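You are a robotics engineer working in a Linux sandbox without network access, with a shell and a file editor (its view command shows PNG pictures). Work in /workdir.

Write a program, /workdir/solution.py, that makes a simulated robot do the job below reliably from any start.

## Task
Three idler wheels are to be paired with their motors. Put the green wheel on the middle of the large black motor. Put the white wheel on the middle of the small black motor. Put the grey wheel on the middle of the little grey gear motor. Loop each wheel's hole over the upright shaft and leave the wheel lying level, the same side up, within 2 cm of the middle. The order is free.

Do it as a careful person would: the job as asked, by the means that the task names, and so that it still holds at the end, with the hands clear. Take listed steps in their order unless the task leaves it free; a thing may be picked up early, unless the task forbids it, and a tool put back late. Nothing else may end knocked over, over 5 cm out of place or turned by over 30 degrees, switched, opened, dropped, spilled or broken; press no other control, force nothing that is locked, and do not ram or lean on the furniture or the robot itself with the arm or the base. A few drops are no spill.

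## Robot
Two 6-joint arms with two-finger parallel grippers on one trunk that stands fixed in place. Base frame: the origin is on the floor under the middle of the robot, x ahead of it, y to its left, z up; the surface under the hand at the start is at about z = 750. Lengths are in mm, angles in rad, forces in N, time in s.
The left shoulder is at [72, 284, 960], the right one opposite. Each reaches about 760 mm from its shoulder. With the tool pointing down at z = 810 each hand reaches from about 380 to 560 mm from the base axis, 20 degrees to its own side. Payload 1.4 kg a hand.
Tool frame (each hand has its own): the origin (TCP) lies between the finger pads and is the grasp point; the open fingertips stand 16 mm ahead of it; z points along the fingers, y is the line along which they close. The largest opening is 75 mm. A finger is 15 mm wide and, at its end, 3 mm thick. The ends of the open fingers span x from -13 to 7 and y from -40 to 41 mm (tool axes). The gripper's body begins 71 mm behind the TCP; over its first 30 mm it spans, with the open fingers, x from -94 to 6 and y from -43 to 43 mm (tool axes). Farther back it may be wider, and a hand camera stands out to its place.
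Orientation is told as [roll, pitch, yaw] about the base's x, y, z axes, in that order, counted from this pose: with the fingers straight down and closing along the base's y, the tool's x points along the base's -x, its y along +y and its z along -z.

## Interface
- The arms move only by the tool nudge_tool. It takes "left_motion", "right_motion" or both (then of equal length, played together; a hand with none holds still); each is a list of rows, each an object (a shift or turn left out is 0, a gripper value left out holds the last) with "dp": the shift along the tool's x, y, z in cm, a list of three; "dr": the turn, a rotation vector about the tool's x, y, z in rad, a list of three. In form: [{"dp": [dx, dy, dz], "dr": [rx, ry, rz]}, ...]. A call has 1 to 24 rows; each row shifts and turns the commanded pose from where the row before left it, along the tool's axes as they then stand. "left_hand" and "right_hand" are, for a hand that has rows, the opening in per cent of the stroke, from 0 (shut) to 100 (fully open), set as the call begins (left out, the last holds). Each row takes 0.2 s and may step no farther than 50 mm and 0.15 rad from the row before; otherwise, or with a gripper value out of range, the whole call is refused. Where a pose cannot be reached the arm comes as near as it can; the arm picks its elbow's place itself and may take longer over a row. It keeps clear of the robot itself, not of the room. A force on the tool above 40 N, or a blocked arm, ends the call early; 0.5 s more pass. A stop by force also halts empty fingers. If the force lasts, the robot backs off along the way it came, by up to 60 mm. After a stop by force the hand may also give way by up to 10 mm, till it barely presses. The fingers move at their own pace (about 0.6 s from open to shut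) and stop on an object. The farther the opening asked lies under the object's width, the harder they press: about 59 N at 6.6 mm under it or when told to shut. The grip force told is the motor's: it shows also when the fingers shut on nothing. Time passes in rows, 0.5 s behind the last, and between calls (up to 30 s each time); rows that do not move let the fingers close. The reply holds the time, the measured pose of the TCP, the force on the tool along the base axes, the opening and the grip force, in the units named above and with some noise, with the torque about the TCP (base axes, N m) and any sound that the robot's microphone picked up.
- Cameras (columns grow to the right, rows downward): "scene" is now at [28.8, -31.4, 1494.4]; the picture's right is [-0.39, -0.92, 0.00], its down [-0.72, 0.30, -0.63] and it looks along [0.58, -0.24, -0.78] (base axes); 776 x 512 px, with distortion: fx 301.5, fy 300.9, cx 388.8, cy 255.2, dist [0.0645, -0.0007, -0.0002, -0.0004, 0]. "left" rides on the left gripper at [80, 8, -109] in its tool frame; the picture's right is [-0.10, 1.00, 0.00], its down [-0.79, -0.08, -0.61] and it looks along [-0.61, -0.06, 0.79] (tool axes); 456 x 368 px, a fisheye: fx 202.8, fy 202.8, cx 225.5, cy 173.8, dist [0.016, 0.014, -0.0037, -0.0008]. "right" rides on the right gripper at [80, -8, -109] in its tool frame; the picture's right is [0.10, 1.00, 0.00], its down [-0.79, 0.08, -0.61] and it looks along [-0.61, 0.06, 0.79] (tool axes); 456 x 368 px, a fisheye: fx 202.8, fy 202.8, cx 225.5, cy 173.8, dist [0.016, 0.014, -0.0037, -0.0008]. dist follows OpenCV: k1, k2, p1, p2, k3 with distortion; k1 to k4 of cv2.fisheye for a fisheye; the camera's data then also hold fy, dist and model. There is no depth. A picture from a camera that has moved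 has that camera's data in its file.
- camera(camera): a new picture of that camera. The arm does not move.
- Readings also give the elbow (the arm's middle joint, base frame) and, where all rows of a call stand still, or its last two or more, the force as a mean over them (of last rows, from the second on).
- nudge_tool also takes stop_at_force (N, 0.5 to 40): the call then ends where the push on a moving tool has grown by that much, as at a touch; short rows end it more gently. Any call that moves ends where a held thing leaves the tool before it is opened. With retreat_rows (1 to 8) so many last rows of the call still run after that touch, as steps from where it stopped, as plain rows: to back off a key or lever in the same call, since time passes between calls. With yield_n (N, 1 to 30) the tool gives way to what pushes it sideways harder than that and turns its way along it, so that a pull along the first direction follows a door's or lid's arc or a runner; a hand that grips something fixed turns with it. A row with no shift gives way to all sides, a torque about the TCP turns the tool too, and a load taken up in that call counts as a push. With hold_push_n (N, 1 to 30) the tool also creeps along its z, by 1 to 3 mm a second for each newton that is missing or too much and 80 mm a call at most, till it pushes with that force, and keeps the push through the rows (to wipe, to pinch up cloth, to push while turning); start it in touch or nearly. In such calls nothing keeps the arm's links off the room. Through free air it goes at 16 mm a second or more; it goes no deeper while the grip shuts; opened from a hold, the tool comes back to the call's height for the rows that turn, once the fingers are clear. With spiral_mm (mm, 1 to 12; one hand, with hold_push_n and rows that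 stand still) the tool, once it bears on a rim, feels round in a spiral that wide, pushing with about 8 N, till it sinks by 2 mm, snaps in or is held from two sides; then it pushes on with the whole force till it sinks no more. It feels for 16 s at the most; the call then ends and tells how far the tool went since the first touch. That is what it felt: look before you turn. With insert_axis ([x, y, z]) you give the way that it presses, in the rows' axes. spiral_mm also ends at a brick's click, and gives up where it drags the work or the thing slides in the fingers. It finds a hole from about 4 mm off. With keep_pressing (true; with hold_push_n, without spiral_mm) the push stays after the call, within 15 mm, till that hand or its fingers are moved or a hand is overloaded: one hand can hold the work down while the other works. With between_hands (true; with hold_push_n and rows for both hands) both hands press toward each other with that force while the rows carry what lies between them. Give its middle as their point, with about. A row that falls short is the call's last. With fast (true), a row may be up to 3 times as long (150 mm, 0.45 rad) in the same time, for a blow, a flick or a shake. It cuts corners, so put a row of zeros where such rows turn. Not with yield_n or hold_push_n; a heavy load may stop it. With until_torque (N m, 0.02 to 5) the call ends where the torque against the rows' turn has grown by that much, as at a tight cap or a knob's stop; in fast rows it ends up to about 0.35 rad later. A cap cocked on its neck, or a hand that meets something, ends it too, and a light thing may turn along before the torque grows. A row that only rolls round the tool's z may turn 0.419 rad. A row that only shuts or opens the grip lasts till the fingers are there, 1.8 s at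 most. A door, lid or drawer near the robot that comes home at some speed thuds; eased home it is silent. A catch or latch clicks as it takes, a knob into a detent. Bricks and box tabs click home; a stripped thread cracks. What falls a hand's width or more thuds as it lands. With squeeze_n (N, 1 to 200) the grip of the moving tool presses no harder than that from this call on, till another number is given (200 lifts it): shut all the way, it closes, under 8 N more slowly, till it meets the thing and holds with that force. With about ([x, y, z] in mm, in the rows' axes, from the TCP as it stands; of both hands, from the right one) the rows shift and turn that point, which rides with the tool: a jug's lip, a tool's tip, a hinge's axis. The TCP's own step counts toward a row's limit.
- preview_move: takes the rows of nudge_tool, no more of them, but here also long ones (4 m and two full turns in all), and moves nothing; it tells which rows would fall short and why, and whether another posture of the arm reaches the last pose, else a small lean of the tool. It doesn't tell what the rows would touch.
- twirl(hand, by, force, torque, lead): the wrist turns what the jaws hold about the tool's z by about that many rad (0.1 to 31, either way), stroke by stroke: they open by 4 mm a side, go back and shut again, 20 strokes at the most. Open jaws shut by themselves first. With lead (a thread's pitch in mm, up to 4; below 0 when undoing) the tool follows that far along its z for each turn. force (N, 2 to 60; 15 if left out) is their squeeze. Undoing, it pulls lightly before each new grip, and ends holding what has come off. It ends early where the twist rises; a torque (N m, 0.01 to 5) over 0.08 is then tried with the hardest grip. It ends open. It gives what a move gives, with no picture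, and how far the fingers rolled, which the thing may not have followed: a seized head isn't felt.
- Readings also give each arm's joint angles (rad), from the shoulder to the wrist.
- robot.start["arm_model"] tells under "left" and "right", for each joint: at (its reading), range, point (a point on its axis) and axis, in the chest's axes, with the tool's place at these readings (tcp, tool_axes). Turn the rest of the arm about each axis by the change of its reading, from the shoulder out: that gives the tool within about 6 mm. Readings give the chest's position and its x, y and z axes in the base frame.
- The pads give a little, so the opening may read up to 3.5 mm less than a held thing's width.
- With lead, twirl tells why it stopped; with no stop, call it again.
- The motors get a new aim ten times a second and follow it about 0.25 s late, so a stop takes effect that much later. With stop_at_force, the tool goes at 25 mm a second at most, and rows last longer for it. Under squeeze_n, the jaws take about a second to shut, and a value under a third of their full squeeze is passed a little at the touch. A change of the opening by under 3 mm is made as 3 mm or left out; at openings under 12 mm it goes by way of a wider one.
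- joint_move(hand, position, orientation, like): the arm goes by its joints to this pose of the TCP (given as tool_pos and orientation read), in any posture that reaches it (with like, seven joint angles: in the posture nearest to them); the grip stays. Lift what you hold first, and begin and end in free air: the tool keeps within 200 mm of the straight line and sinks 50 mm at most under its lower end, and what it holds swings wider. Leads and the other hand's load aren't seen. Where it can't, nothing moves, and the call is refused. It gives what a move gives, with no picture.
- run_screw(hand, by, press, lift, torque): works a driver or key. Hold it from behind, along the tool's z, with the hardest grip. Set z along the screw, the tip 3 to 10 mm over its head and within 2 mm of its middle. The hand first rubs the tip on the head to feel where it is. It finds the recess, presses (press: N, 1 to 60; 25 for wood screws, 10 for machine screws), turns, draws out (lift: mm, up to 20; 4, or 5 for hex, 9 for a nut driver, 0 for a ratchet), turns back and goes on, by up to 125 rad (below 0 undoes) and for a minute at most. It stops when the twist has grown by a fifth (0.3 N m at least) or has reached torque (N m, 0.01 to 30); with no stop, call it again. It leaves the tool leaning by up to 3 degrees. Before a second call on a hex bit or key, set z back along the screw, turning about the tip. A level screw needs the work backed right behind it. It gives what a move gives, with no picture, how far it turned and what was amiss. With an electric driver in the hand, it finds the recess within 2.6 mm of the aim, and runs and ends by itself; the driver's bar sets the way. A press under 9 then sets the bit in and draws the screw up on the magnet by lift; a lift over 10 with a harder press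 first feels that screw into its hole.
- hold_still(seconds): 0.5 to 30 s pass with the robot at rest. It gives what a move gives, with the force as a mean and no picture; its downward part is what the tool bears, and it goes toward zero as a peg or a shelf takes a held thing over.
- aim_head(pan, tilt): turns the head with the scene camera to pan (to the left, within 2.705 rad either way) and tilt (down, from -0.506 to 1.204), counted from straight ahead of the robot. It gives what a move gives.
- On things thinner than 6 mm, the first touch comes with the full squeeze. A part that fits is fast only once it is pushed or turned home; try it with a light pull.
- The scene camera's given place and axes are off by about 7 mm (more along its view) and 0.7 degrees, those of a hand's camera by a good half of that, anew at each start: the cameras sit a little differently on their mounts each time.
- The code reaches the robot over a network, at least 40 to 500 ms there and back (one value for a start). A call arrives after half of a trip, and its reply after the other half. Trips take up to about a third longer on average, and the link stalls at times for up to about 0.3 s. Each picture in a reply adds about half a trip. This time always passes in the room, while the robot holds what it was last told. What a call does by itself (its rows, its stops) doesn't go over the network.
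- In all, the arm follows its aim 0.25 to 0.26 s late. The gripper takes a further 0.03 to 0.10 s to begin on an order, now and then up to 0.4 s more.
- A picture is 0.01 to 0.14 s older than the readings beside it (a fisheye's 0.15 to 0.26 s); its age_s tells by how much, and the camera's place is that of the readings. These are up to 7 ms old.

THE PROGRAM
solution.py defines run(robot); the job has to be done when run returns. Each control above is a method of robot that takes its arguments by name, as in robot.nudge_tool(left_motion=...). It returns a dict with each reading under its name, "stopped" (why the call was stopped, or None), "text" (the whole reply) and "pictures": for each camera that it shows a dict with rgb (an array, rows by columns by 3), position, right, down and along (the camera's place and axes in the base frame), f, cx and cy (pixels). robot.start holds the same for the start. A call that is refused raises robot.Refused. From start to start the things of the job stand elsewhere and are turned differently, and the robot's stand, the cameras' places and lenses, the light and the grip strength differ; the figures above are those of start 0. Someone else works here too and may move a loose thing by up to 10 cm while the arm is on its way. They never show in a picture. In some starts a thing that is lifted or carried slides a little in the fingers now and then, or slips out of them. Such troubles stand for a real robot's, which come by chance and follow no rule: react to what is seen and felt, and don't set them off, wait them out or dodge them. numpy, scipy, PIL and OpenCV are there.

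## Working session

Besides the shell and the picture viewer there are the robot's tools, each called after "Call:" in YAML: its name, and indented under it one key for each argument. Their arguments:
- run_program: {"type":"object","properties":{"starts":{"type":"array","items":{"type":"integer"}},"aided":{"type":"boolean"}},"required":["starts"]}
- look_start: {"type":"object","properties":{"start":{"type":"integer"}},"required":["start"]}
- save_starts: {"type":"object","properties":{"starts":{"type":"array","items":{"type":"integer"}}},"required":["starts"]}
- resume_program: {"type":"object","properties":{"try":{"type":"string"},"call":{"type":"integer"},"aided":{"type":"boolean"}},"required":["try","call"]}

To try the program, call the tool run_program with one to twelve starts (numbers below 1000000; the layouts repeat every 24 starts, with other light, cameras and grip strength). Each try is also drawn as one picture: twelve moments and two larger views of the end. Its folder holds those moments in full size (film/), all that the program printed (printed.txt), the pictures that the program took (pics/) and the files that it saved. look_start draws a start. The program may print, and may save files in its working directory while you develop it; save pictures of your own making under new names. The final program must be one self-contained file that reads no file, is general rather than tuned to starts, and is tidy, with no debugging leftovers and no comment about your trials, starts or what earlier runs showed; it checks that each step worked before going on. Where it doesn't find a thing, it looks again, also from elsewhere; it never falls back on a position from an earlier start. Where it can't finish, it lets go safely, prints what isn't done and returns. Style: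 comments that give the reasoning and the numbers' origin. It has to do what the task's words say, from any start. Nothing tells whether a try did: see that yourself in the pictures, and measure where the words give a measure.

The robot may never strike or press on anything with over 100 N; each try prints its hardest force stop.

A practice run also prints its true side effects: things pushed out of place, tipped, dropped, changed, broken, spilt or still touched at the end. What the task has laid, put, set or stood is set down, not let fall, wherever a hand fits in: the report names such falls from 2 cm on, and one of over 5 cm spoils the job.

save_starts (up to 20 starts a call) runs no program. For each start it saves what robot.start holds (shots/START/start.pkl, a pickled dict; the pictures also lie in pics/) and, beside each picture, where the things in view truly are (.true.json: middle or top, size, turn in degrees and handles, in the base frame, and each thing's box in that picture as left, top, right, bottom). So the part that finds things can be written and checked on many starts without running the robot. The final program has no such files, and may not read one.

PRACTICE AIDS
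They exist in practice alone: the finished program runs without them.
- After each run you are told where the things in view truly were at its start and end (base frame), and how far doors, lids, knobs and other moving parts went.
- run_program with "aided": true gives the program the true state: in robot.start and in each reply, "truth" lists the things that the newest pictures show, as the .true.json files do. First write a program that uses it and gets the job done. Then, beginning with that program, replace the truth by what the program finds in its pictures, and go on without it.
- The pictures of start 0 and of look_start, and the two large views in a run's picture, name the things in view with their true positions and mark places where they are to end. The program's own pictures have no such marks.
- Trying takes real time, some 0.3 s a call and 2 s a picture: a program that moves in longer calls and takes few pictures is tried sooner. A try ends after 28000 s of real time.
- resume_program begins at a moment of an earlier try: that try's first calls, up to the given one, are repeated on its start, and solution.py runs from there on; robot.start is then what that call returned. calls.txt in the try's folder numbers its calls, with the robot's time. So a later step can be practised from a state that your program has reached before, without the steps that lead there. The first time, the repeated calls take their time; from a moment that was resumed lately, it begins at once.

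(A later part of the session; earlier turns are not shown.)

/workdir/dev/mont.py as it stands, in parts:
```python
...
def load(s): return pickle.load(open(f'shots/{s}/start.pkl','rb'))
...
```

View /workdir/dev/m0.png

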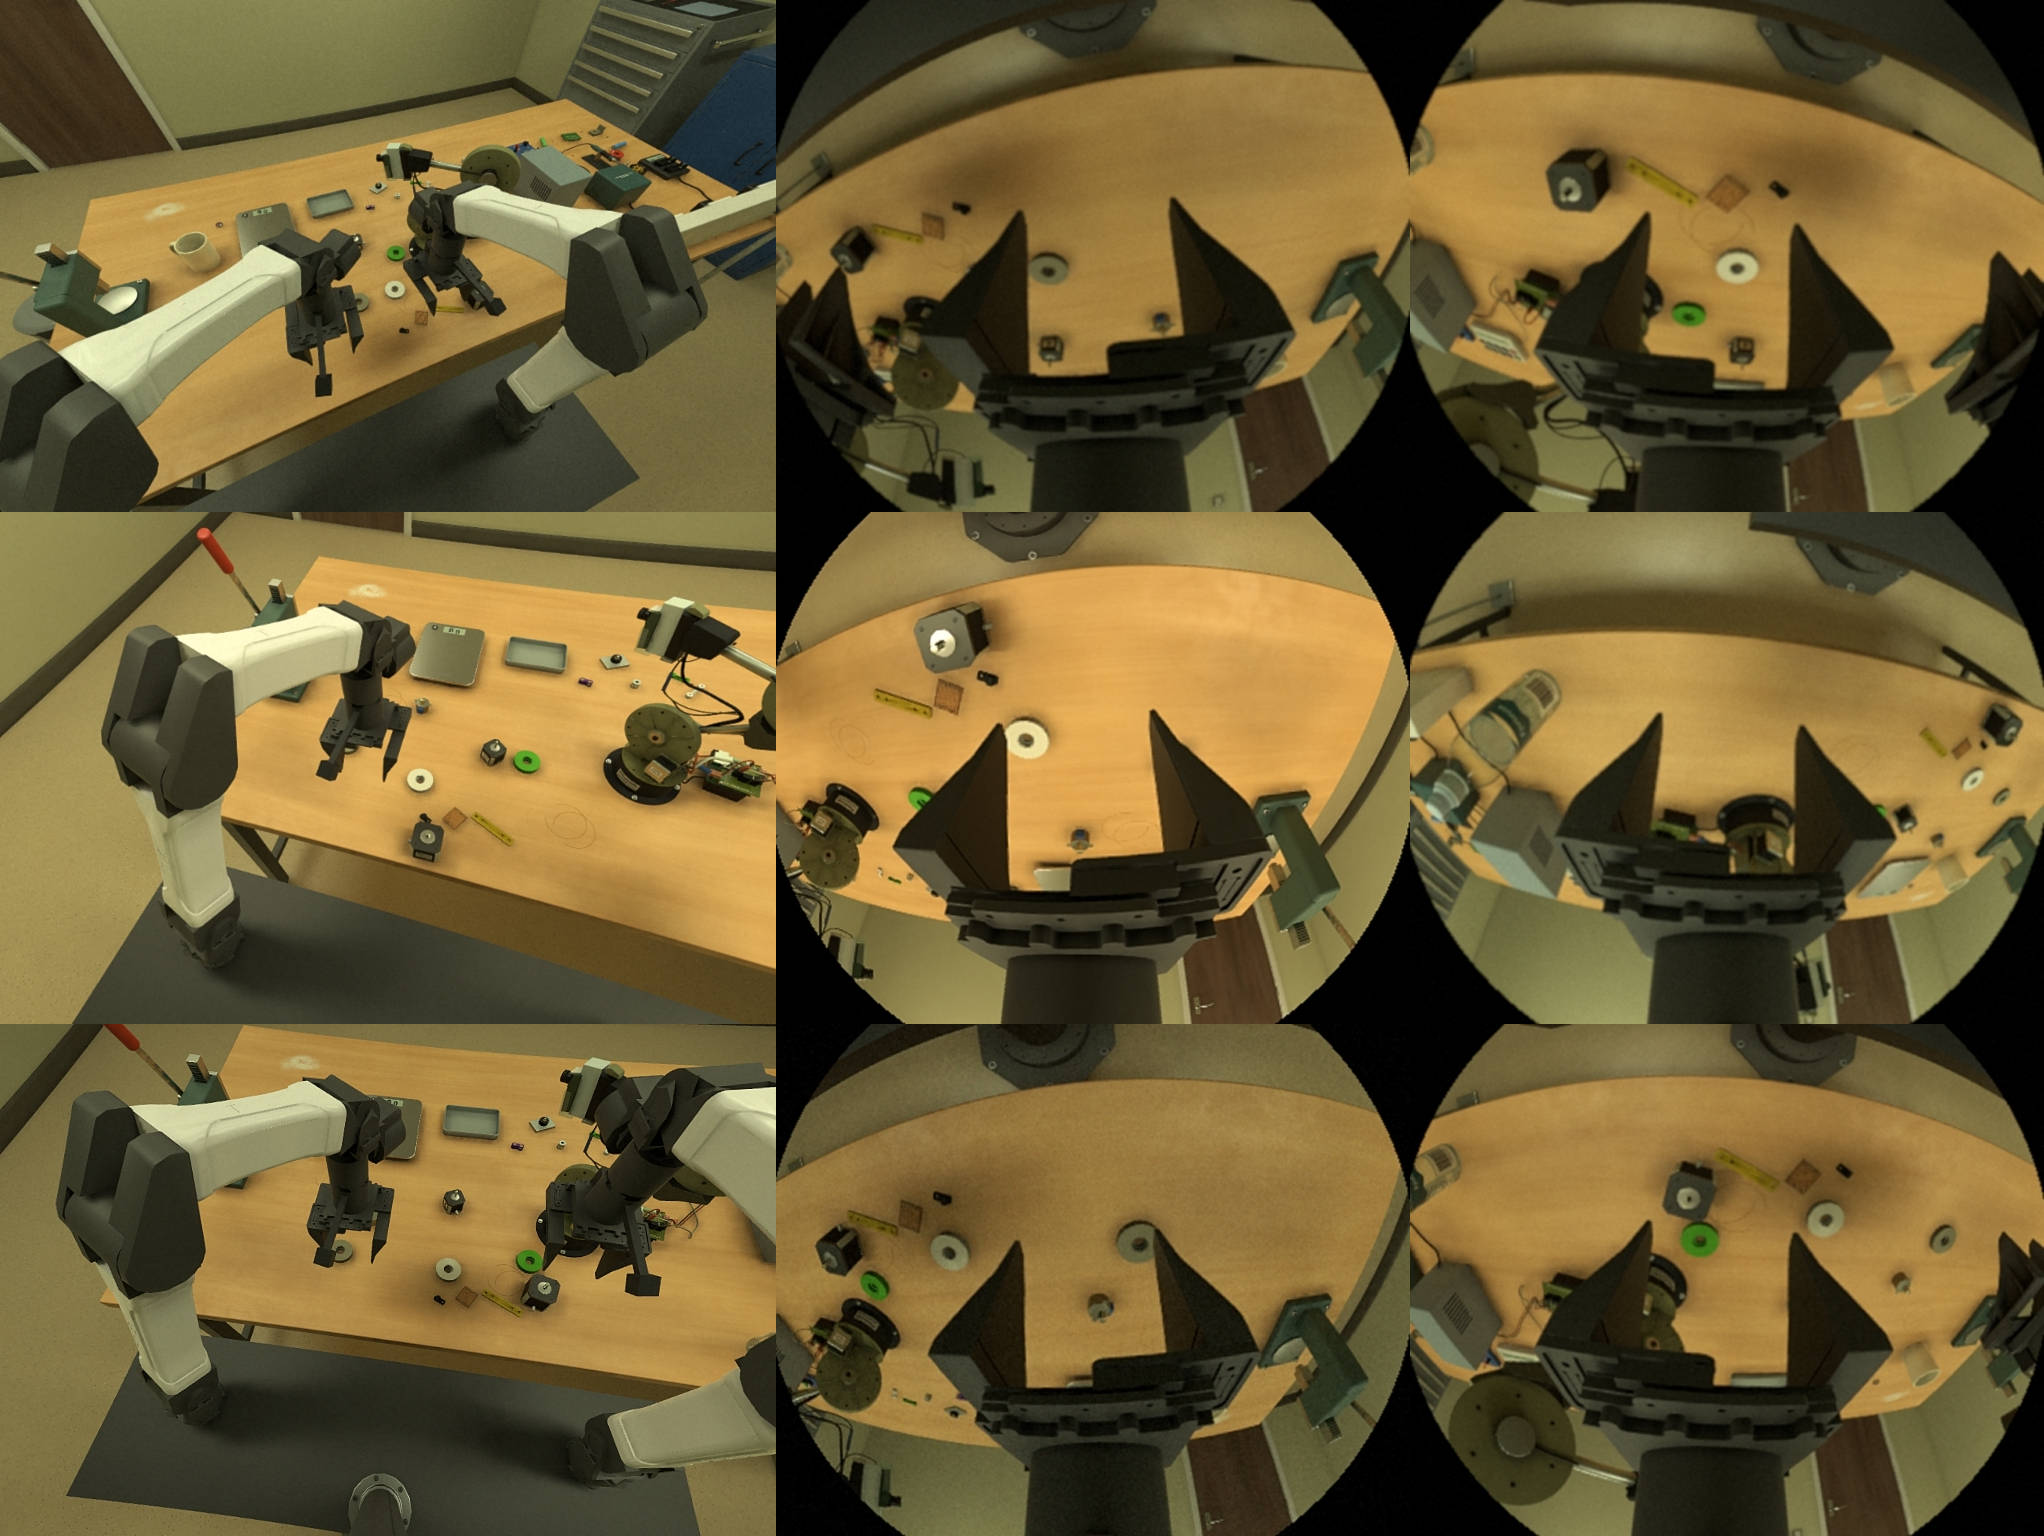

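View /workdir/dev/m1.png

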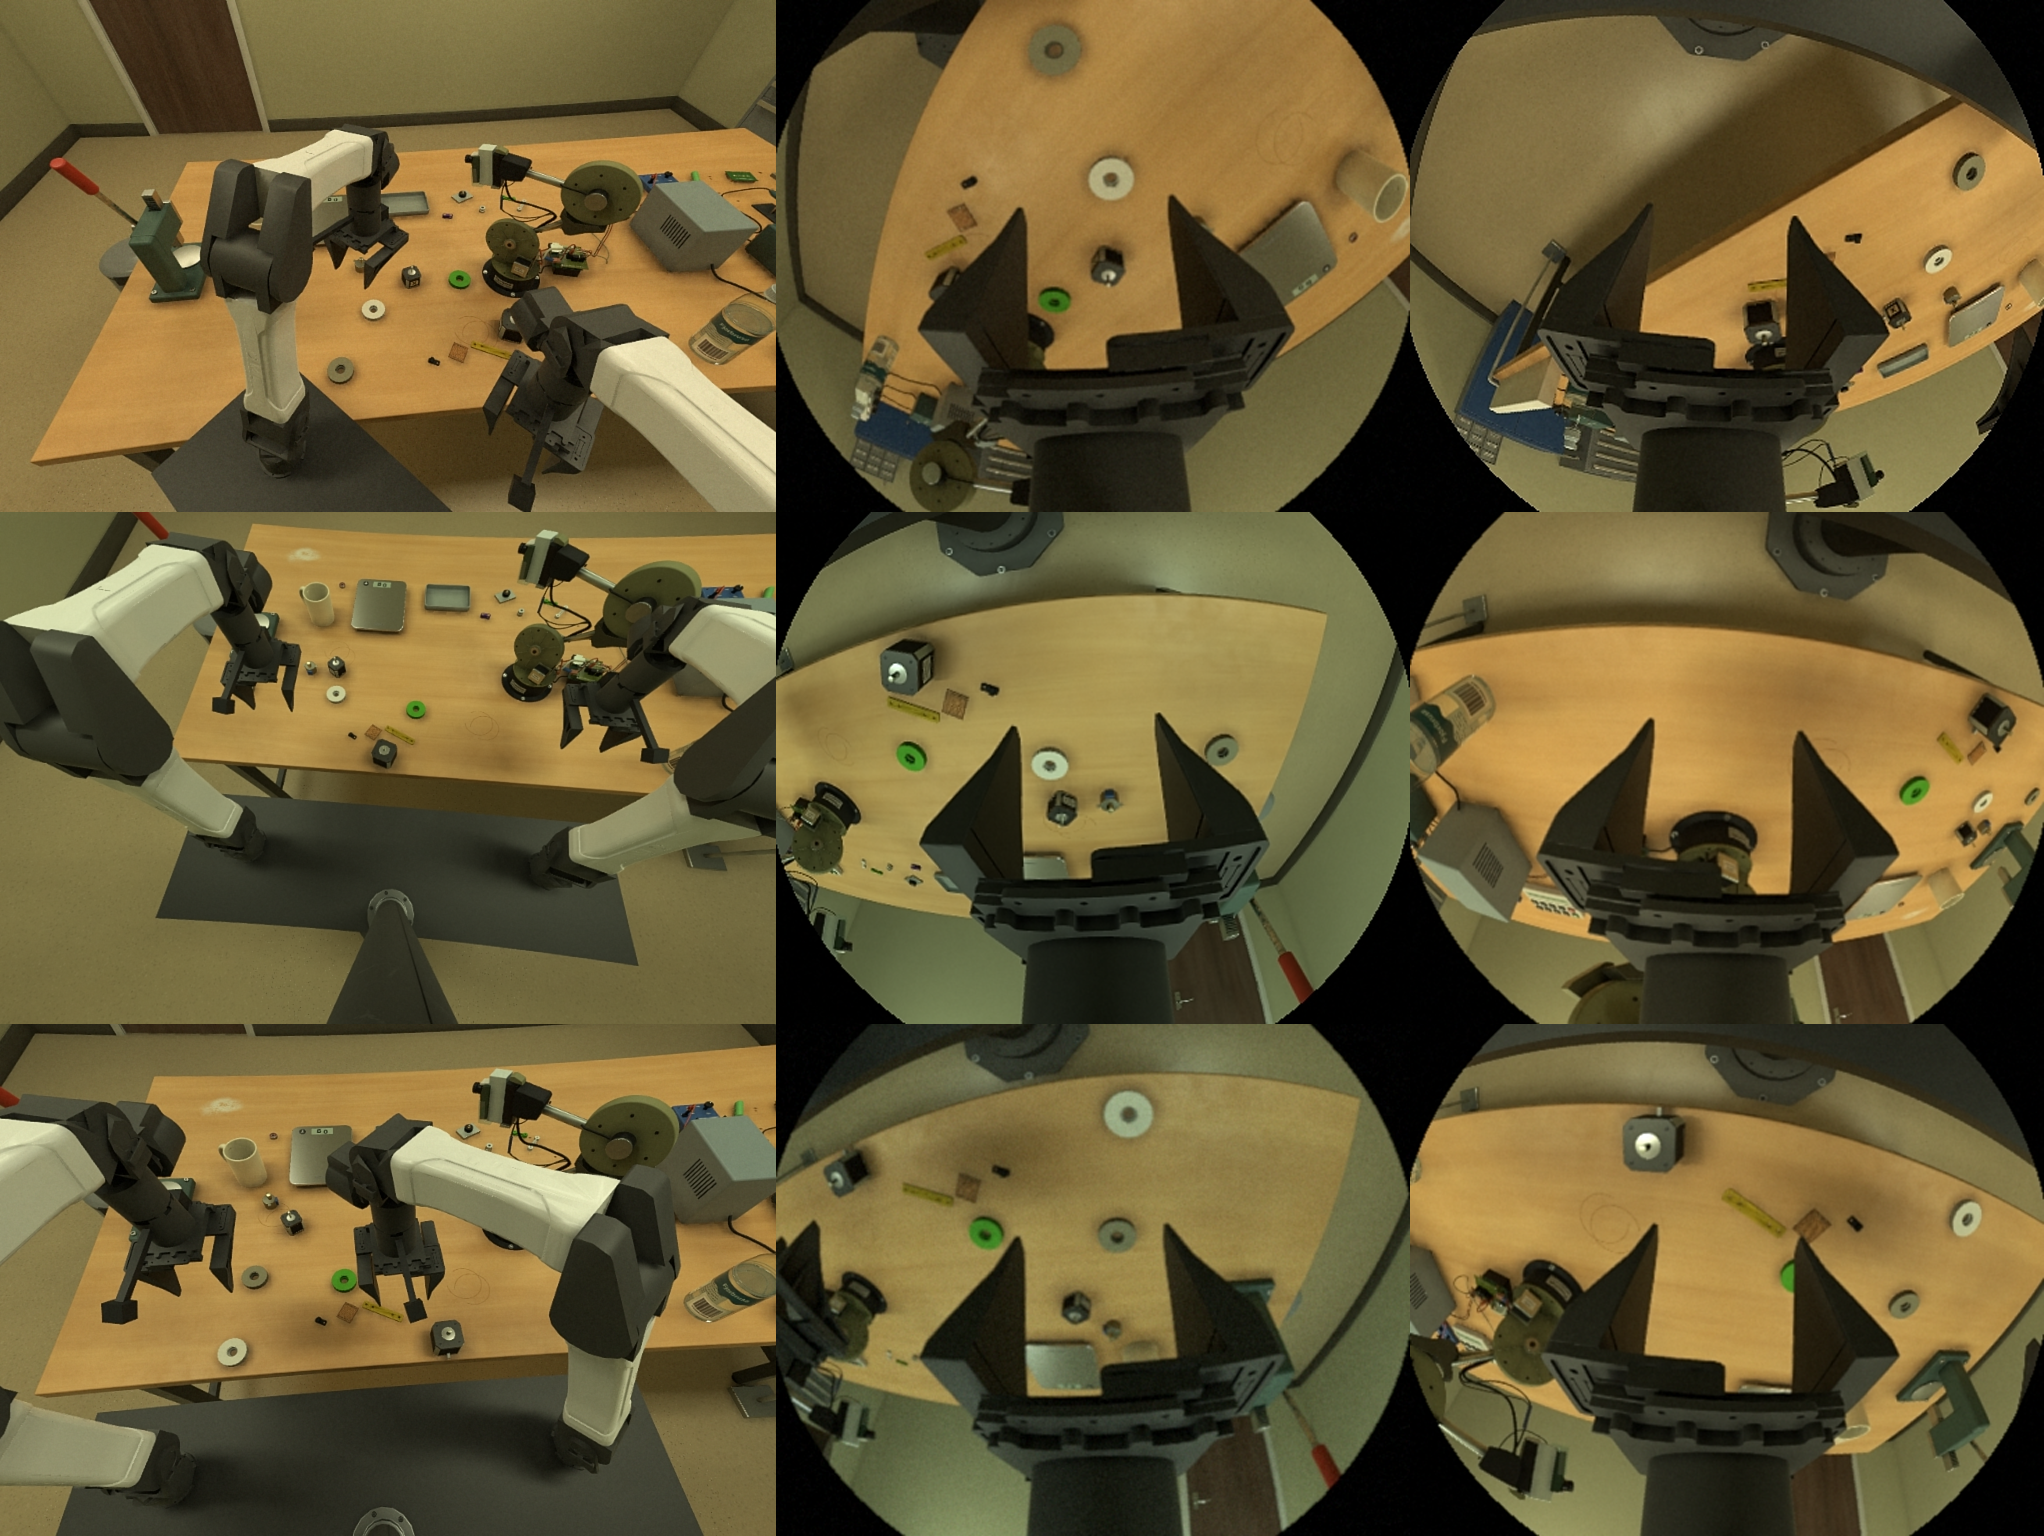

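```bash
cd /workdir; cat > dev/crops.py <<'E'
import pickle,json,sys,numpy as np,cv2
names=['green idler wheel','white idler wheel','grey idler wheel','large stepper motor','small stepper motor marked x','small gear motor']
best={n:[] for n in names}
for s in range(24):
    d=pickle.load(open(f'shots/{s}/start.pkl','rb'))['pictures']
    for c in ['left','right']:
        for t in json.load(open(f'shots/{s}/pics/000_{c}.true.json'))['things']:
            if t['name'] in best and 'box' in t:
                b=t['box']; best[t['name']].append(((b[2]-b[0])*(b[3]-b[1]),s,c,b,d[c]['rgb']))
rows=[]
for n in names:
    L=sorted(best[n],key=lambda a:-a[0])[:7]; row=[]
    for a,s,c,b,im in L:
        cx,cy=(b[0]+b[2])/2,(b[1]+b[3])/2; h=max(b[2]-b[0],b[3]-b[1])*0.65
        k=140/h
        row.append(cv2.warpAffine(im,np.array([[k,0,140-k*cx],[0,k,140-k*cy]]),(280,280),flags=cv2.INTER_CUBIC))
    rows.append(np.hstack(row))
cv2.imwrite('dev/crops.png',np.vstack(rows)[:,:,::-1])
E
python3 dev/crops.py
cat > dev/reach.py <<'E'
import json,numpy as np
names=['green idler wheel','large stepper motor','white idler wheel','small stepper motor marked x','grey idler wheel','small gear motor']
for s in range(24):
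    T={}
    for c in ['scene','left','right']:
        for t in json.load(open(f'shots/{s}/pics/000_{c}.true.json'))['things']: T[t['name']]=t
    o=f'{s:2d} '
    for i,n in enumerate(names):
        p=np.array(T[n]['centre'][:2])
        o+=f"L{np.linalg.norm(p-[60,300]):4.0f} R{np.linalg.norm(p-[60,-300]):4.0f} "+(' | ' if i%2 else '> ')
    print(o)
E
python3 dev/reach.py
```

```text
 0 L 787 R 518 > L 791 R 315  | L 665 R 400 > L 771 R 605  | L 582 R 432 > L 622 R 646  | 
 1 L 669 R 545 > L 366 R 437  | L 458 R 563 > L 622 R 573  | L 463 R 738 > L 635 R 751  | 
 2 L 690 R 398 > L 653 R 308  | L 519 R 409 > L 652 R 567  | L 386 R 587 > L 498 R 615  | 
 3 L 557 R 823 > L 533 R 668  | L 361 R 793 > L 489 R 848  | L 195 R 693 > L 489 R 939  | 
 4 L 819 R 562 > L 728 R 322  | L 521 R 407 > L 734 R 563  | L 566 R 642 > L 684 R 683  | 
 5 L 537 R 500 > L 371 R 437  | L 464 R 681 > L 553 R 754  | L 487 R 902 > L 538 R 803  | 
 6 L 802 R 546 > L 740 R 376  | L 480 R 459 > L 698 R 670  | L 387 R 539 > L 642 R 528  | 
 7 L 722 R 421 > L 733 R 240  | L 596 R 409 > L 652 R 532  | L 389 R 494 > L 560 R 529  | 
 8 L 723 R 588 > L 578 R 372  | L 518 R 681 > L 708 R 730  | L 517 R 873 > L 599 R 758  | 
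 9 L 760 R 441 > L 633 R 259  | L 519 R 446 > L 711 R 591  | L 469 R 681 > L 562 R 693  | 
10 L 744 R 578 > L 578 R 279  | L 363 R 541 > L 610 R 684  | L 485 R 703 > L 661 R 782  | 
11 L 643 R 610 > L 547 R 380  | L 325 R 675 > L 700 R 697  | L 525 R 846 > L 556 R 725  | 
12 L 715 R 467 > L 744 R 345  | L 397 R 465 > L 806 R 700  | L 467 R 561 > L 623 R 594  | 
13 L 440 R 513 > L 494 R 255  | L 219 R 622 > L 547 R 719  | L 393 R 681 > L 608 R 810  | 
14 L 790 R 555 > L 585 R 302  | L 395 R 423 > L 582 R 612  | L 576 R 694 > L 502 R 551  | 
15 L 639 R 529 > L 664 R 367  | L 365 R 592 > L 685 R 710  | L 510 R 774 > L 590 R 732  | 
16 L 617 R 369 > L 470 R 274  | L 378 R 402 > L 682 R 499  | L 348 R 642 > L 617 R 711  | 
17 L 797 R 496 > L 760 R 332  | L 542 R 457 > L 698 R 516  | L 442 R 501 > L 626 R 660  | 
18 L 630 R 625 > L 571 R 387  | L 354 R 547 > L 701 R 757  | L 296 R 650 > L 661 R 805  | 
19 L 520 R 655 > L 446 R 398  | L 288 R 627 > L 473 R 730  | L 377 R 758 > L 563 R 801  | 
20 L 665 R 388 > L 774 R 332  | L 476 R 298 > L 672 R 501  | L 509 R 384 > L 580 R 506  | 
21 L 569 R 439 > L 583 R 296  | L 494 R 538 > L 661 R 547  | L 306 R 642 > L 574 R 654  | 
22 L 646 R 525 > L 542 R 311  | L 327 R 562 > L 611 R 696  | L 414 R 694 > L 535 R 741  | 
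23 L 741 R 513 > L 697 R 319  | L 440 R 461 > L 611 R 560  | L 393 R 544 > L 543 R 614  | 
```

View /workdir/dev/crops.png

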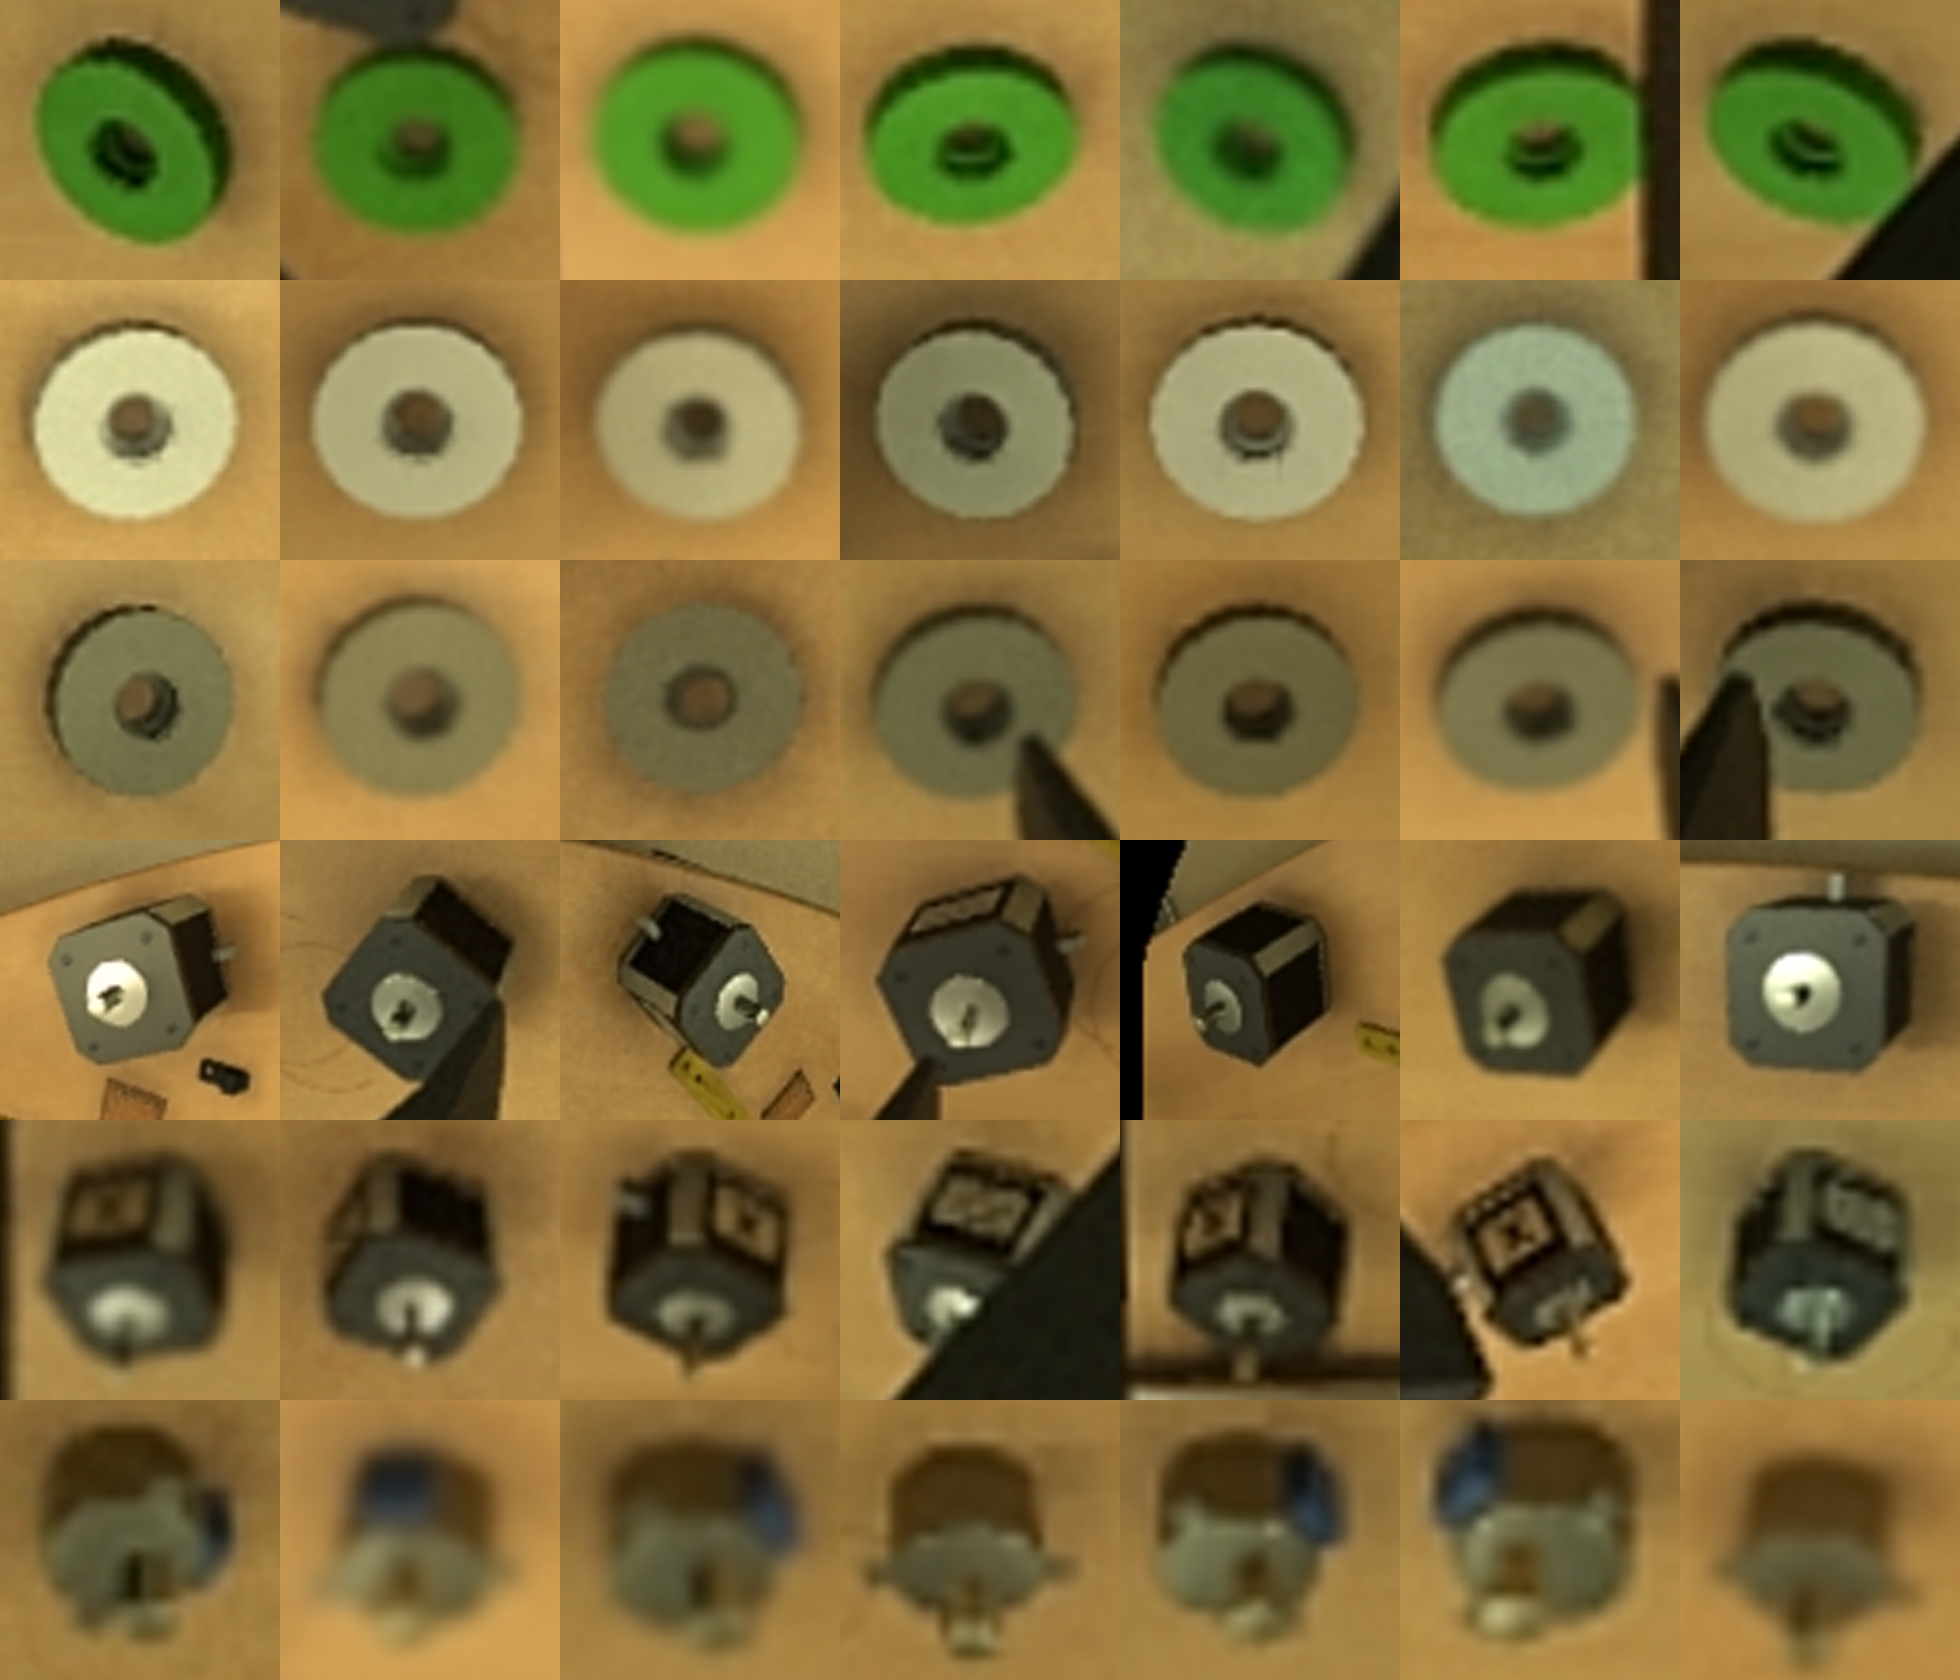

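```bash
cd /workdir; cat > dev/base.py <<'E'
import numpy as np, pickle, time
from scipy.spatial.transform import Rotation as Rot
R0=np.diag([-1.,1,-1])
def ori2R(o): return Rot.from_euler('xyz',o).as_matrix()@R0
def R2ori(R): return Rot.from_matrix(R@R0).as_euler('xyz')
def toolR(az,pitch): return Rot.from_euler('z',az).as_matrix()@Rot.from_euler('y',-pitch).as_matrix()@R0
AX={'left':np.array([60,300.]),'right':np.array([60,-300.])}
class Log:
    def __init__(s,robot): s.r=robot; s.log=[('start',{},robot.start)]; s.last=robot.start
    def call(s,name,**k):
        r=getattr(s.r,name)(**k); s.log.append((name,k,r))
        if 'left_tool_pos' in r: s.last=r
        return r
    def save(s): pickle.dump(s.log,open('log.pkl','wb'))
    def pose(s,h): return np.array(s.last[h+'_tool_pos']),ori2R(s.last[h+'_orientation'])
def rows(p0,Ra,p1,Rb,step=30,turn=0.12):
    rv=Rot.from_matrix(Ra.T@Rb).as_rotvec()
    n=int(max(1,np.ceil(np.linalg.norm(p1-p0)/step),np.ceil(np.linalg.norm(rv)/turn)))
    out=[];R=Ra
    for i in range(n):
        out.append({'dp':(R.T@(p1-p0)/n/10).tolist(),'dr':(rv/n).tolist()}); R=R@Rot.from_rotvec(rv/n).as_matrix()
    return out
E
cat dev/base.py > solution.py; cat >> solution.py <<'E'
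def run(robot):
    L=Log(robot)
    cmd={h:L.pose(h) for h in ('left','right')}
    def go(h,p,R,**k):
        p=np.array(p,float)
        r=L.call('nudge_tool',**{h+'_motion':rows(*cmd[h],p,R)+[{}]},**k); cmd[h]=(p,R)
        q,Q=L.pose(h)
        print(h,'cmd',p.round(1),'err',(q-p).round(1),np.degrees(Rot.from_matrix(Q@R.T).as_rotvec()).round(1),r['stopped'],r['clock'],list(r['pictures']),r[h+'_ft_force'])
        return r
    try:
        r=go('left',[380,140,900],toolR(-0.3,0)); print(r['text'])
        for i in range(2): go('left',[380,140,900],toolR(-0.3,0))
        r=L.call('hold_still',seconds=1); print(r['text'])
        go('left',[440,160,840],toolR(-0.3,0))
        go('left',[480,145,800],toolR(-0.3,0))
        go('left',[421,163,800],toolR(-0.3,0))
        go('left',[421,163,800],toolR(-0.3,0.5))
        go('left',[470,130,850],toolR(-0.3,0.5))
        go('left',[520,108,830],toolR(-0.3,0.5))
        go('left',[520,108,830],toolR(-0.3,0.2))
        go('left',[520,108,830],toolR(0.5,0.4))
        go('left',[520,108,830],toolR(-1.0,0.4))
        go('left',[520,108,820],toolR(-0.3,0.8))
        go('left',[400,100,900],toolR(-0.3,0.8))
        go('right',[370,-277,900],toolR(0,0.1))
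        go('right',[370,-277,850],toolR(0,0.1))
        go('right',[370,-277,850],toolR(0,0.6))
        go('right',[400,-200,900],toolR(0.4,0.6))
        go('right',[585,-86,850],toolR(0.4,0.6))
        go('right',[585,-86,835],toolR(0.4,0.8))
        go('right',[400,-120,900],toolR(0.4,0.8))
        go('left',[400,60,900],toolR(-0.0,0.8))
        r=go('right',[380,-60,900],toolR(1.4,0.8))
        r=L.call('camera',camera='left'); print(r['text'])
        r=L.call('preview_move',left_motion=[{'dp':[-20,0,30]}]); print(r)
        r=L.call('aim_head',pan=0,tilt=1.0); print(r['text'],list(r['pictures']))
    finally: L.save()
E
```

```text
(no output)
```

Call:
run_program:
  starts: [2]
  aided: true

```text
start 2: the program ran to its end; ended at 51 s after 27 calls; force stops 0; side effects: none; picture: runs/003_start2/film.png
truly, at the start (base frame, mm): green idler wheel middle [456.0, -265.0, 756.0], turned -8.0 degrees; large stepper motor middle [367.0, -276.0, 775.0], turned 164.0 degrees; white idler wheel middle [408.0, -85.0, 756.0], turned -11.0 degrees; small stepper motor marked x middle [585.0, -86.0, 770.0], turned -155.0 degrees; grey idler wheel middle [421.0, 163.0, 756.0], turned 171.0 degrees; small gear motor middle [520.0, 108.0, 763.0], turned -27.0 degrees; large stepper motor shaft middle [371.0, -277.0, 809.0], turned to 0.0 degrees (shut 0.0, open 360.0); tight bore of the grey idler wheel middle [421.0, 163.0, 758.0], slid to 0.0 (shut 0.0, open 5.0); boom signal wire middle [535.0, -333.0, 980.0]; yellow motor strap middle [348.0, -206.0, 752.0], turned 63.0 degrees; black cable clip middle [334.0, -72.0, 755.0], turned 63.0 degrees; boom servo wire middle [547.0, -338.0, 966.0]; brown prototype board middle [350.0, -130.0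, 752.0], turned 59.0 degrees; boom forearm middle [517.0, -408.0, 1056.0], turned to 0.0 degrees (shut 0.0, open 25.0); tight bore of the white idler wheel middle [408.0, -85.0, 758.0], slid to 0.0 (shut 0.0, open 5.0); tight bore of the green idler wheel middle [456.0, -265.0, 758.0], slid to 0.0 (shut 0.0, open 5.0)
truly, at the end (base frame, mm): green idler wheel middle [456.0, -265.0, 756.0], turned -8.0 degrees; large stepper motor middle [367.0, -276.0, 775.0], turned 164.0 degrees; white idler wheel middle [408.0, -85.0, 756.0], turned -11.0 degrees; small stepper motor marked x middle [585.0, -86.0, 770.0], turned -155.0 degrees; grey idler wheel middle [421.0, 163.0, 756.0], turned 171.0 degrees; small gear motor middle [520.0, 108.0, 763.0], turned -27.0 degrees; tight bore of the white idler wheel middle [408.0, -85.0, 758.0], slid to 0.0 (shut 0.0, open 5.0); black cable clip middle [334.0, -72.0, 755.0], turned 63.0 degrees; tight bore of the grey idler wheel middle [421.0, 163.0, 758.0], slid to 0.0 (shut 0.0, open 5.0); brown prototype board middle [350.0, -130.0, 752.0], turned 59.0 degrees; gear motor shaft middle [521.0, 110.0, 783.0], turned to 0.0 degrees (shut 0.0, open 360.0); yellow motor strap middle [348.0, -206.0, 752.0], turned 63.0 degrees; large stepper motor shaft middle [371.0, -277.0, 809.0], turned to 0.0 degrees (shut 0.0, open 360.0); shaft of the small stepper motor marked x middle [589.0, -84.0, 800.0], turned to -0.0 degrees (shut 0.0, open 360.0); tight bore of the green idler wheel middle [456.0, -265.0, 758.0], slid to 0.0 (shut 0.0, open 5.0); boom signal wire middle [535.0, -333.0, 980.0]
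truly, parts that move: large stepper motor shaft turns from 0 (shut) to 360 (open) degrees: 0 at the start, 0 to 0 on the way, 0 at the end; tight bore of the grey idler wheel slides from 0 (shut) to 5 (open) mm: 0 at the start, 0 to 0 on the way, 0 at the end; boom forearm turns from 0 (shut) to 25 (open) degrees: 0 at the start, 0 to 0 on the way, 0 at the end; tight bore of the white idler wheel slides from 0 (shut) to 5 (open) mm: 0 at the start, 0 to 0 on the way, 0 at the end; tight bore of the green idler wheel slides from 0 (shut) to 5 (open) mm: 0 at the start, 0 to 0 on the way, 0 at the end; boom turntable turns from 0 (shut) to 20 (open) degrees: -0 at the start, -0 to -0 on the way, -0 at the end; lens focus ring turns from 0 (shut) to 120 (open) degrees: 0 at the start, 0 to 0 on the way, 0 at the end; camera head turns from 0 (shut) to 40 (open) degrees: 0 at the start, 0 to 0 on the way, 0 at the end
.0], 'yaw': -27.0, 'tilt': 0, 'foot_top_z': [750.0, 777.0]}, {'name': 'tight bore of the white idler wheel', 'centre': [408.0, -85.0, 758.0], 'moves': 'slides', 'axis': [0.0, 0.0, -1.0], 'now': 0.0, 'shut_open': [0.0, 5.0]}, {'name': 'black cable clip', 'centre': [334.0, -72.0, 755.0], 'size': [26.0, 12.0, 9.0], 'yaw': 63.0, 'tilt': 0, 'foot_top_z': [750.0, 759.0]}, {'name': 'tight bore of the grey idler wheel', 'centre': [421.0, 163.0, 758.0], 'moves': 'slides', 'axis': [0.0, 0.0, -1.0], 'now': 0.0, 'shut_open': [0.0, 5.0]}, {'name': 'brown prototype board', 'centre': [350.0, -130.0, 752.0], 'size': [34.0, 40.0, 4.0], 'yaw': 59.0, 'tilt': 0, 'foot_top_z': [750.0, 754.0]}, {'name': 'gear motor shaft', 'centre': [521.0, 110.0, 783.0], 'moves': 'turns', 'axis': [0.0, 0.0, 1.0], 'pivot': [521.0, 110.0, 777.0], 'now': 0.0, 'shut_open': [0.0, 360.0]}, {'name': 'yellow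 motor strap', 'centre': [348.0, -206.0, 752.0], 'size': [94.0, 18.0, 4.0], 'yaw': 63.0, 'tilt': 0, 'foot_top_z': [750.0, 754.0]}, {'name': 'large stepper motor shaft', 'centre': [371.0, -277.0, 809.0], 'moves': 'turns', 'axis': [0.0, 0.0, 1.0], 'pivot': [371.0, -277.0, 801.0], 'now': 0.0, 'shut_open': [0.0, 360.0]}, {'name': 'tight bore of the green idler wheel', 'centre': [456.0, -265.0, 758.0], 'moves': 'slides', 'axis': [0.0, 0.0, -1.0], 'now': 0.0, 'shut_open': [0.0, 5.0]}, {'name': 'boom signal wire', 'centre': [535.0, -333.0, 980.0], 'corners': [[514.0, -356.0, 995.0], [526.0, -392.0, 979.0], [584.0, -294.0, 964.0], [584.0, -294.0, 964.0]], 'top_z': 995.0}, {'name': 'boom servo wire', 'centre': [547.0, -338.0, 966.0], 'corners': [[527.0, -394.0, 976.0], [527.0, -394.0, 976.0], [586.0, -295.0, 962.0], [586.0, -295.0, 962.0]], 'top_z': 987.0}], 'pictures': {}}
clock: 50.8
left_tool_pos: [398.8, 59.8, 900.0]
left_orientation: [-0.002, -0.805, -0.005]
left_ft_force: [-2.8, 3.9, -0.7]
left_ft_torque: [-0.04, -0.01, -0.03]
left_finger_gap: 74.9
left_gripper_force: 0.1
left_joint angles: [0.764, 0.211, 0.0, 2.059, 0.223, 2.087, 0.581]
left_elbow: [114.1, 247.9, 1217.9]
right_tool_pos: [379.2, -61.6, 900.8]
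right_orientation: [-0.002, -0.798, 1.397]
right_ft_force: [-2.7, -1.0, -0.6]
right_ft_torque: [0.02, -0.06, -0.05]
right_finger_gap: 74.9
right_gripper_force: 0.1
right_joint angles: [0.463, 0.201, 0.0, 2.051, 0.342, 0.96, -0.756]
right_elbow: [124.9, -268.2, 1219.0]
chest position: [0.0, 0.1, 960.0]
chest axes: [[1.0, 0.0, 0.0], [0.0, 1.0, 0.0], [0.0, 0.0, 1.0]]
head pan, tilt: [0.0, 1.002] []
```

```bash
cd /workdir; ls runs/003_start2 runs/003_start2/pics | head -60; cut -c1-420 runs/003_start2/printed.txt | head -90; cat runs/003_start2/calls.txt | cut -c1-150| head
```

```text
runs/003_start2:
calls.txt
film
film.png
log.pkl
pics
printed.txt
solution.py

runs/003_start2/pics:
000_left.json
000_left.png
000_right.json
000_right.png
000_scene.json
000_scene.png
032_left.json
032_left.png
left cmd [380. 140. 900.] err [-3.2 -1.1  3.1] [-0.2  0.1 -0.1] None 1.5 [] [-5.3, 1.7, -0.3]
clock: 1.5
left_tool_pos: [376.8, 138.9, 903.1]
left_orientation: [-0.003, 0.0, -0.302]
left_ft_force: [-5.3, 1.7, -0.3]
left_ft_torque: [-0.01, 0.0, 0.01]
left_finger_gap: 74.9
left_gripper_force: 0.0
left_joint angles: [0.45, 0.517, 0.0, 1.477, 1.147, 1.567, 0.148]
left_elbow: [195.9, 234.1, 1188.9]
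right_tool_pos: [311.8, -241.0, 991.9]
right_orientation: [0.009, -0.002, 0.0]
right_ft_force: [0.0, 0.7, -0.3]
right_ft_torque: [0.01, 0.0, 0.01]
right_finger_gap: 74.9
right_gripper_force: 0.0
right_joint angles: [0.192, 0.11, 0.0, 1.662, 1.367, 1.564, 0.192]
right_elbow: [108.0, -291.0, 1222.1]
left joints allow a turn about the tool's z of: [2.269, -1.92]
chest position: [0.0, 0.1, 960.0]
chest axes: [[1.0, 0.0, 0.0], [0.0, 1.0, 0.0], [0.0, 0.0, 1.0]]
head pan, tilt: [0.134, 1.131]
left cmd [380. 140. 900.] err [-3.2 -1.1  3.2] [-0.2  0.1 -0.1] None 2.9 [] [-5.0, 1.4, -1.5]
left cmd [380. 140. 900.] err [-3.1 -1.1  3.2] [-0.2  0.1 -0.1] None 4.2 [] [-4.3, 0.6, -0.9]
clock: 6.2
left_tool_pos: [377.0, 138.9, 903.2]
left_orientation: [-0.003, -0.002, -0.302]
left_ft_force: [-4.5, 1.1, -0.4]
left_mean force: [-4.49, 1.58, -0.41]
left_ft_torque: [0.01, 0.0, -0.02]
left_finger_gap: 74.9
left_gripper_force: 0.0
left_joint angles: [0.45, 0.518, 0.0, 1.477, 1.147, 1.567, 0.148]
left_elbow: [195.9, 234.1, 1188.9]
right_tool_pos: [311.8, -241.0, 991.9]
right_orientation: [0.009, -0.002, 0.0]
right_ft_force: [0.1, 0.2, 0.0]
right_mean force: [0.03, -0.15, 0.03]
right_ft_torque: [-0.01, 0.0, 0.02]
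right_finger_gap: 74.9
right_gripper_force: 0.0
right_joint angles: [0.192, 0.11, 0.0, 1.662, 1.367, 1.564, 0.192]
right_elbow: [108.0, -291.0, 1222.1]
chest position: [0.0, 0.1, 960.0]
chest axes: [[1.0, 0.0, 0.0], [0.0, 1.0, 0.0], [0.0, 0.0, 1.0]]
head pan, tilt: [0.134, 1.131]
left cmd [440. 160. 840.] err [-1.4 -0.9  6.2] [-0.3 -0.3 -0.1] None 7.9 [] [-4.5, 1.5, -0.1]
left cmd [480. 145. 800.] err [ 1.4 -2.   6.4] [-0.4 -0.8 -0.1] None 9.4 [] [-7.2, 2.9, 1.0]
left cmd [421. 163. 800.] err [ 0.   0.2 -3. ] [ 0.1  0.6 -0.1] None 11.2 [] [4.9, -1.3, 0.0]
left cmd [421. 163. 800.] err [-1.1  0.5 -3.1] [ 0.2  0.6 -0.1] None 13.3 [] [2.9, -0.2, -1.3]
left cmd [470. 130. 850.] err [0.3 0.4 1.5] [-0.2 -0.3 -0.3] None 15.0 [] [-5.5, 2.7, 0.8]
left cmd [520. 108. 830.] err [-0.2  1.7  2.1] [-0.3 -0.7 -0.3] None 16.6 [] [-5.7, 3.7, 0.0]
left cmd [520. 108. 830.] err [ 0.3 -0.5  3.9] [-0.1 -0.6 -0.2] None 18.4 [] [-10.4, 4.3, 0.0]
left cmd [520. 108. 830.] err [-0.5  1.9 -7.8] [ 0.1  0.9 -0.4] None 20.9 [] [3.4, -1.9, -0.7]
left cmd [520. 108. 830.] err [ 0.2 -1.8  4.1] [ 0.2 -0.9  0.2] None 24.6 [] [-6.0, 1.7, -0.4]
left cmd [520. 108. 820.] err [-0.3  1.6 -6.7] [ 0.3  0.7 -0.3] None 27.1 [] [4.8, -1.0, -2.3]
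left cmd [400. 100. 900.] err [ 0.4 -2.6 -3.5] [ 0.1  0.  -0.1] None 29.2 [] [3.4, -1.0, -0.9]
right cmd [ 370. -277.  900.] err [-2.6  2.9  2.1] [ 0.5 -0.5 -0.2] None 31.2 [] [-4.5, 0.5, 0.3]
right cmd [ 370. -277.  850.] err [-0.5  1.2  2.9] [ 0.5 -0.7 -0.2] None 32.7 [] [-0.8, 1.3, 0.5]
right cmd [ 370. -277.  850.] err [-0.7 -0.6 -0.8] [ 0.   0.6 -0.1] None 34.8 [] [-0.2, -1.4, -1.0]
right cmd [ 400. -200.  900.] err [ 0.  -0.8  1.1] [ 0.1 -0.1 -0.9] None 36.8 [] [-3.3, -1.4, -0.1]
right cmd [585. -86. 850.] err [-0.4 -1.7  5.1] [ 0.1 -0.5  0.2] None 39.5 [] [-6.1, -3.3, 0.3]
right cmd [585. -86. 835.] err [-0.8 -2.1 -8.1] [-0.6  0.8  0. ] None 41.1 [] [4.7, 2.9, -1.0]
right cmd [ 400. -120.  900.] err [ 3.  -0.5 -0.6] [-0.1  0.   0.4] None 43.6 [] [3.0, 1.9, -1.3]
left cmd [400.  60. 900.] err [-1.6  0.2 -0.4] [-0.1 -0.2 -0.5] None 45.4 [] [-2.2, 3.2, -0.6]
right cmd [380. -60. 900.] err [-0.9 -1.6  0.7] [-0.1 -0.1 -0.3] None 48.3 [] [-3.4, -0.2, -0.2]
taken
{'stopped': None, 'text': 'left hand would fall short: row 1 (row 1: the arm is stretched; short by 82.0 mm and 0.0 rad; no clear posture reaches the last pose from here)', 'left hand would fall short': 'row 1 (row 1: the arm is stretched; short by 82.0 mm and 0.0 rad; no clear posture reaches the last pose from here)', 'truth': [{'name': 'green idler wheel', 'centre': [456.0, -265.0, 756.0], 'size': [56.0, 55.0, 12.
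clock: 50.8
left_tool_pos: [398.8, 59.8, 900.0]
left_orientation: [-0.002, -0.805, -0.005]
left_ft_force: [-2.8, 3.9, -0.7]
left_ft_torque: [-0.04, -0.01, -0.03]
left_finger_gap: 74.9
left_gripper_force: 0.1
left_joint angles: [0.764, 0.211, 0.0, 2.059, 0.223, 2.087, 0.581]
left_elbow: [114.1, 247.9, 1217.9]
right_tool_pos: [379.2, -61.6, 900.8]
right_orientation: [-0.002, -0.798, 1.397]
right_ft_force: [-2.7, -1.0, -0.6]
right_ft_torque: [0.02, -0.06, -0.05]
right_finger_gap: 74.9
right_gripper_force: 0.1
right_joint angles: [0.463, 0.201, 0.0, 2.051, 0.342, 0.96, -0.756]
right_elbow: [124.9, -268.2, 1219.0]
chest position: [0.0, 0.1, 960.0]
chest axes: [[1.0, 0.0, 0.0], [0.0, 1.0, 0.0], [0.0, 0.0, 1.0]]
head pan, tilt: [0.0, 1.002] []
1 1.5 s nudge_tool
2 2.9 s nudge_tool
3 4.2 s nudge_tool
4 6.2 s hold_still
5 7.9 s nudge_tool
6 9.4 s nudge_tool
7 11.2 s nudge_tool
8 13.3 s nudge_tool
9 15.0 s nudge_tool
10 16.6 s nudge_tool
```

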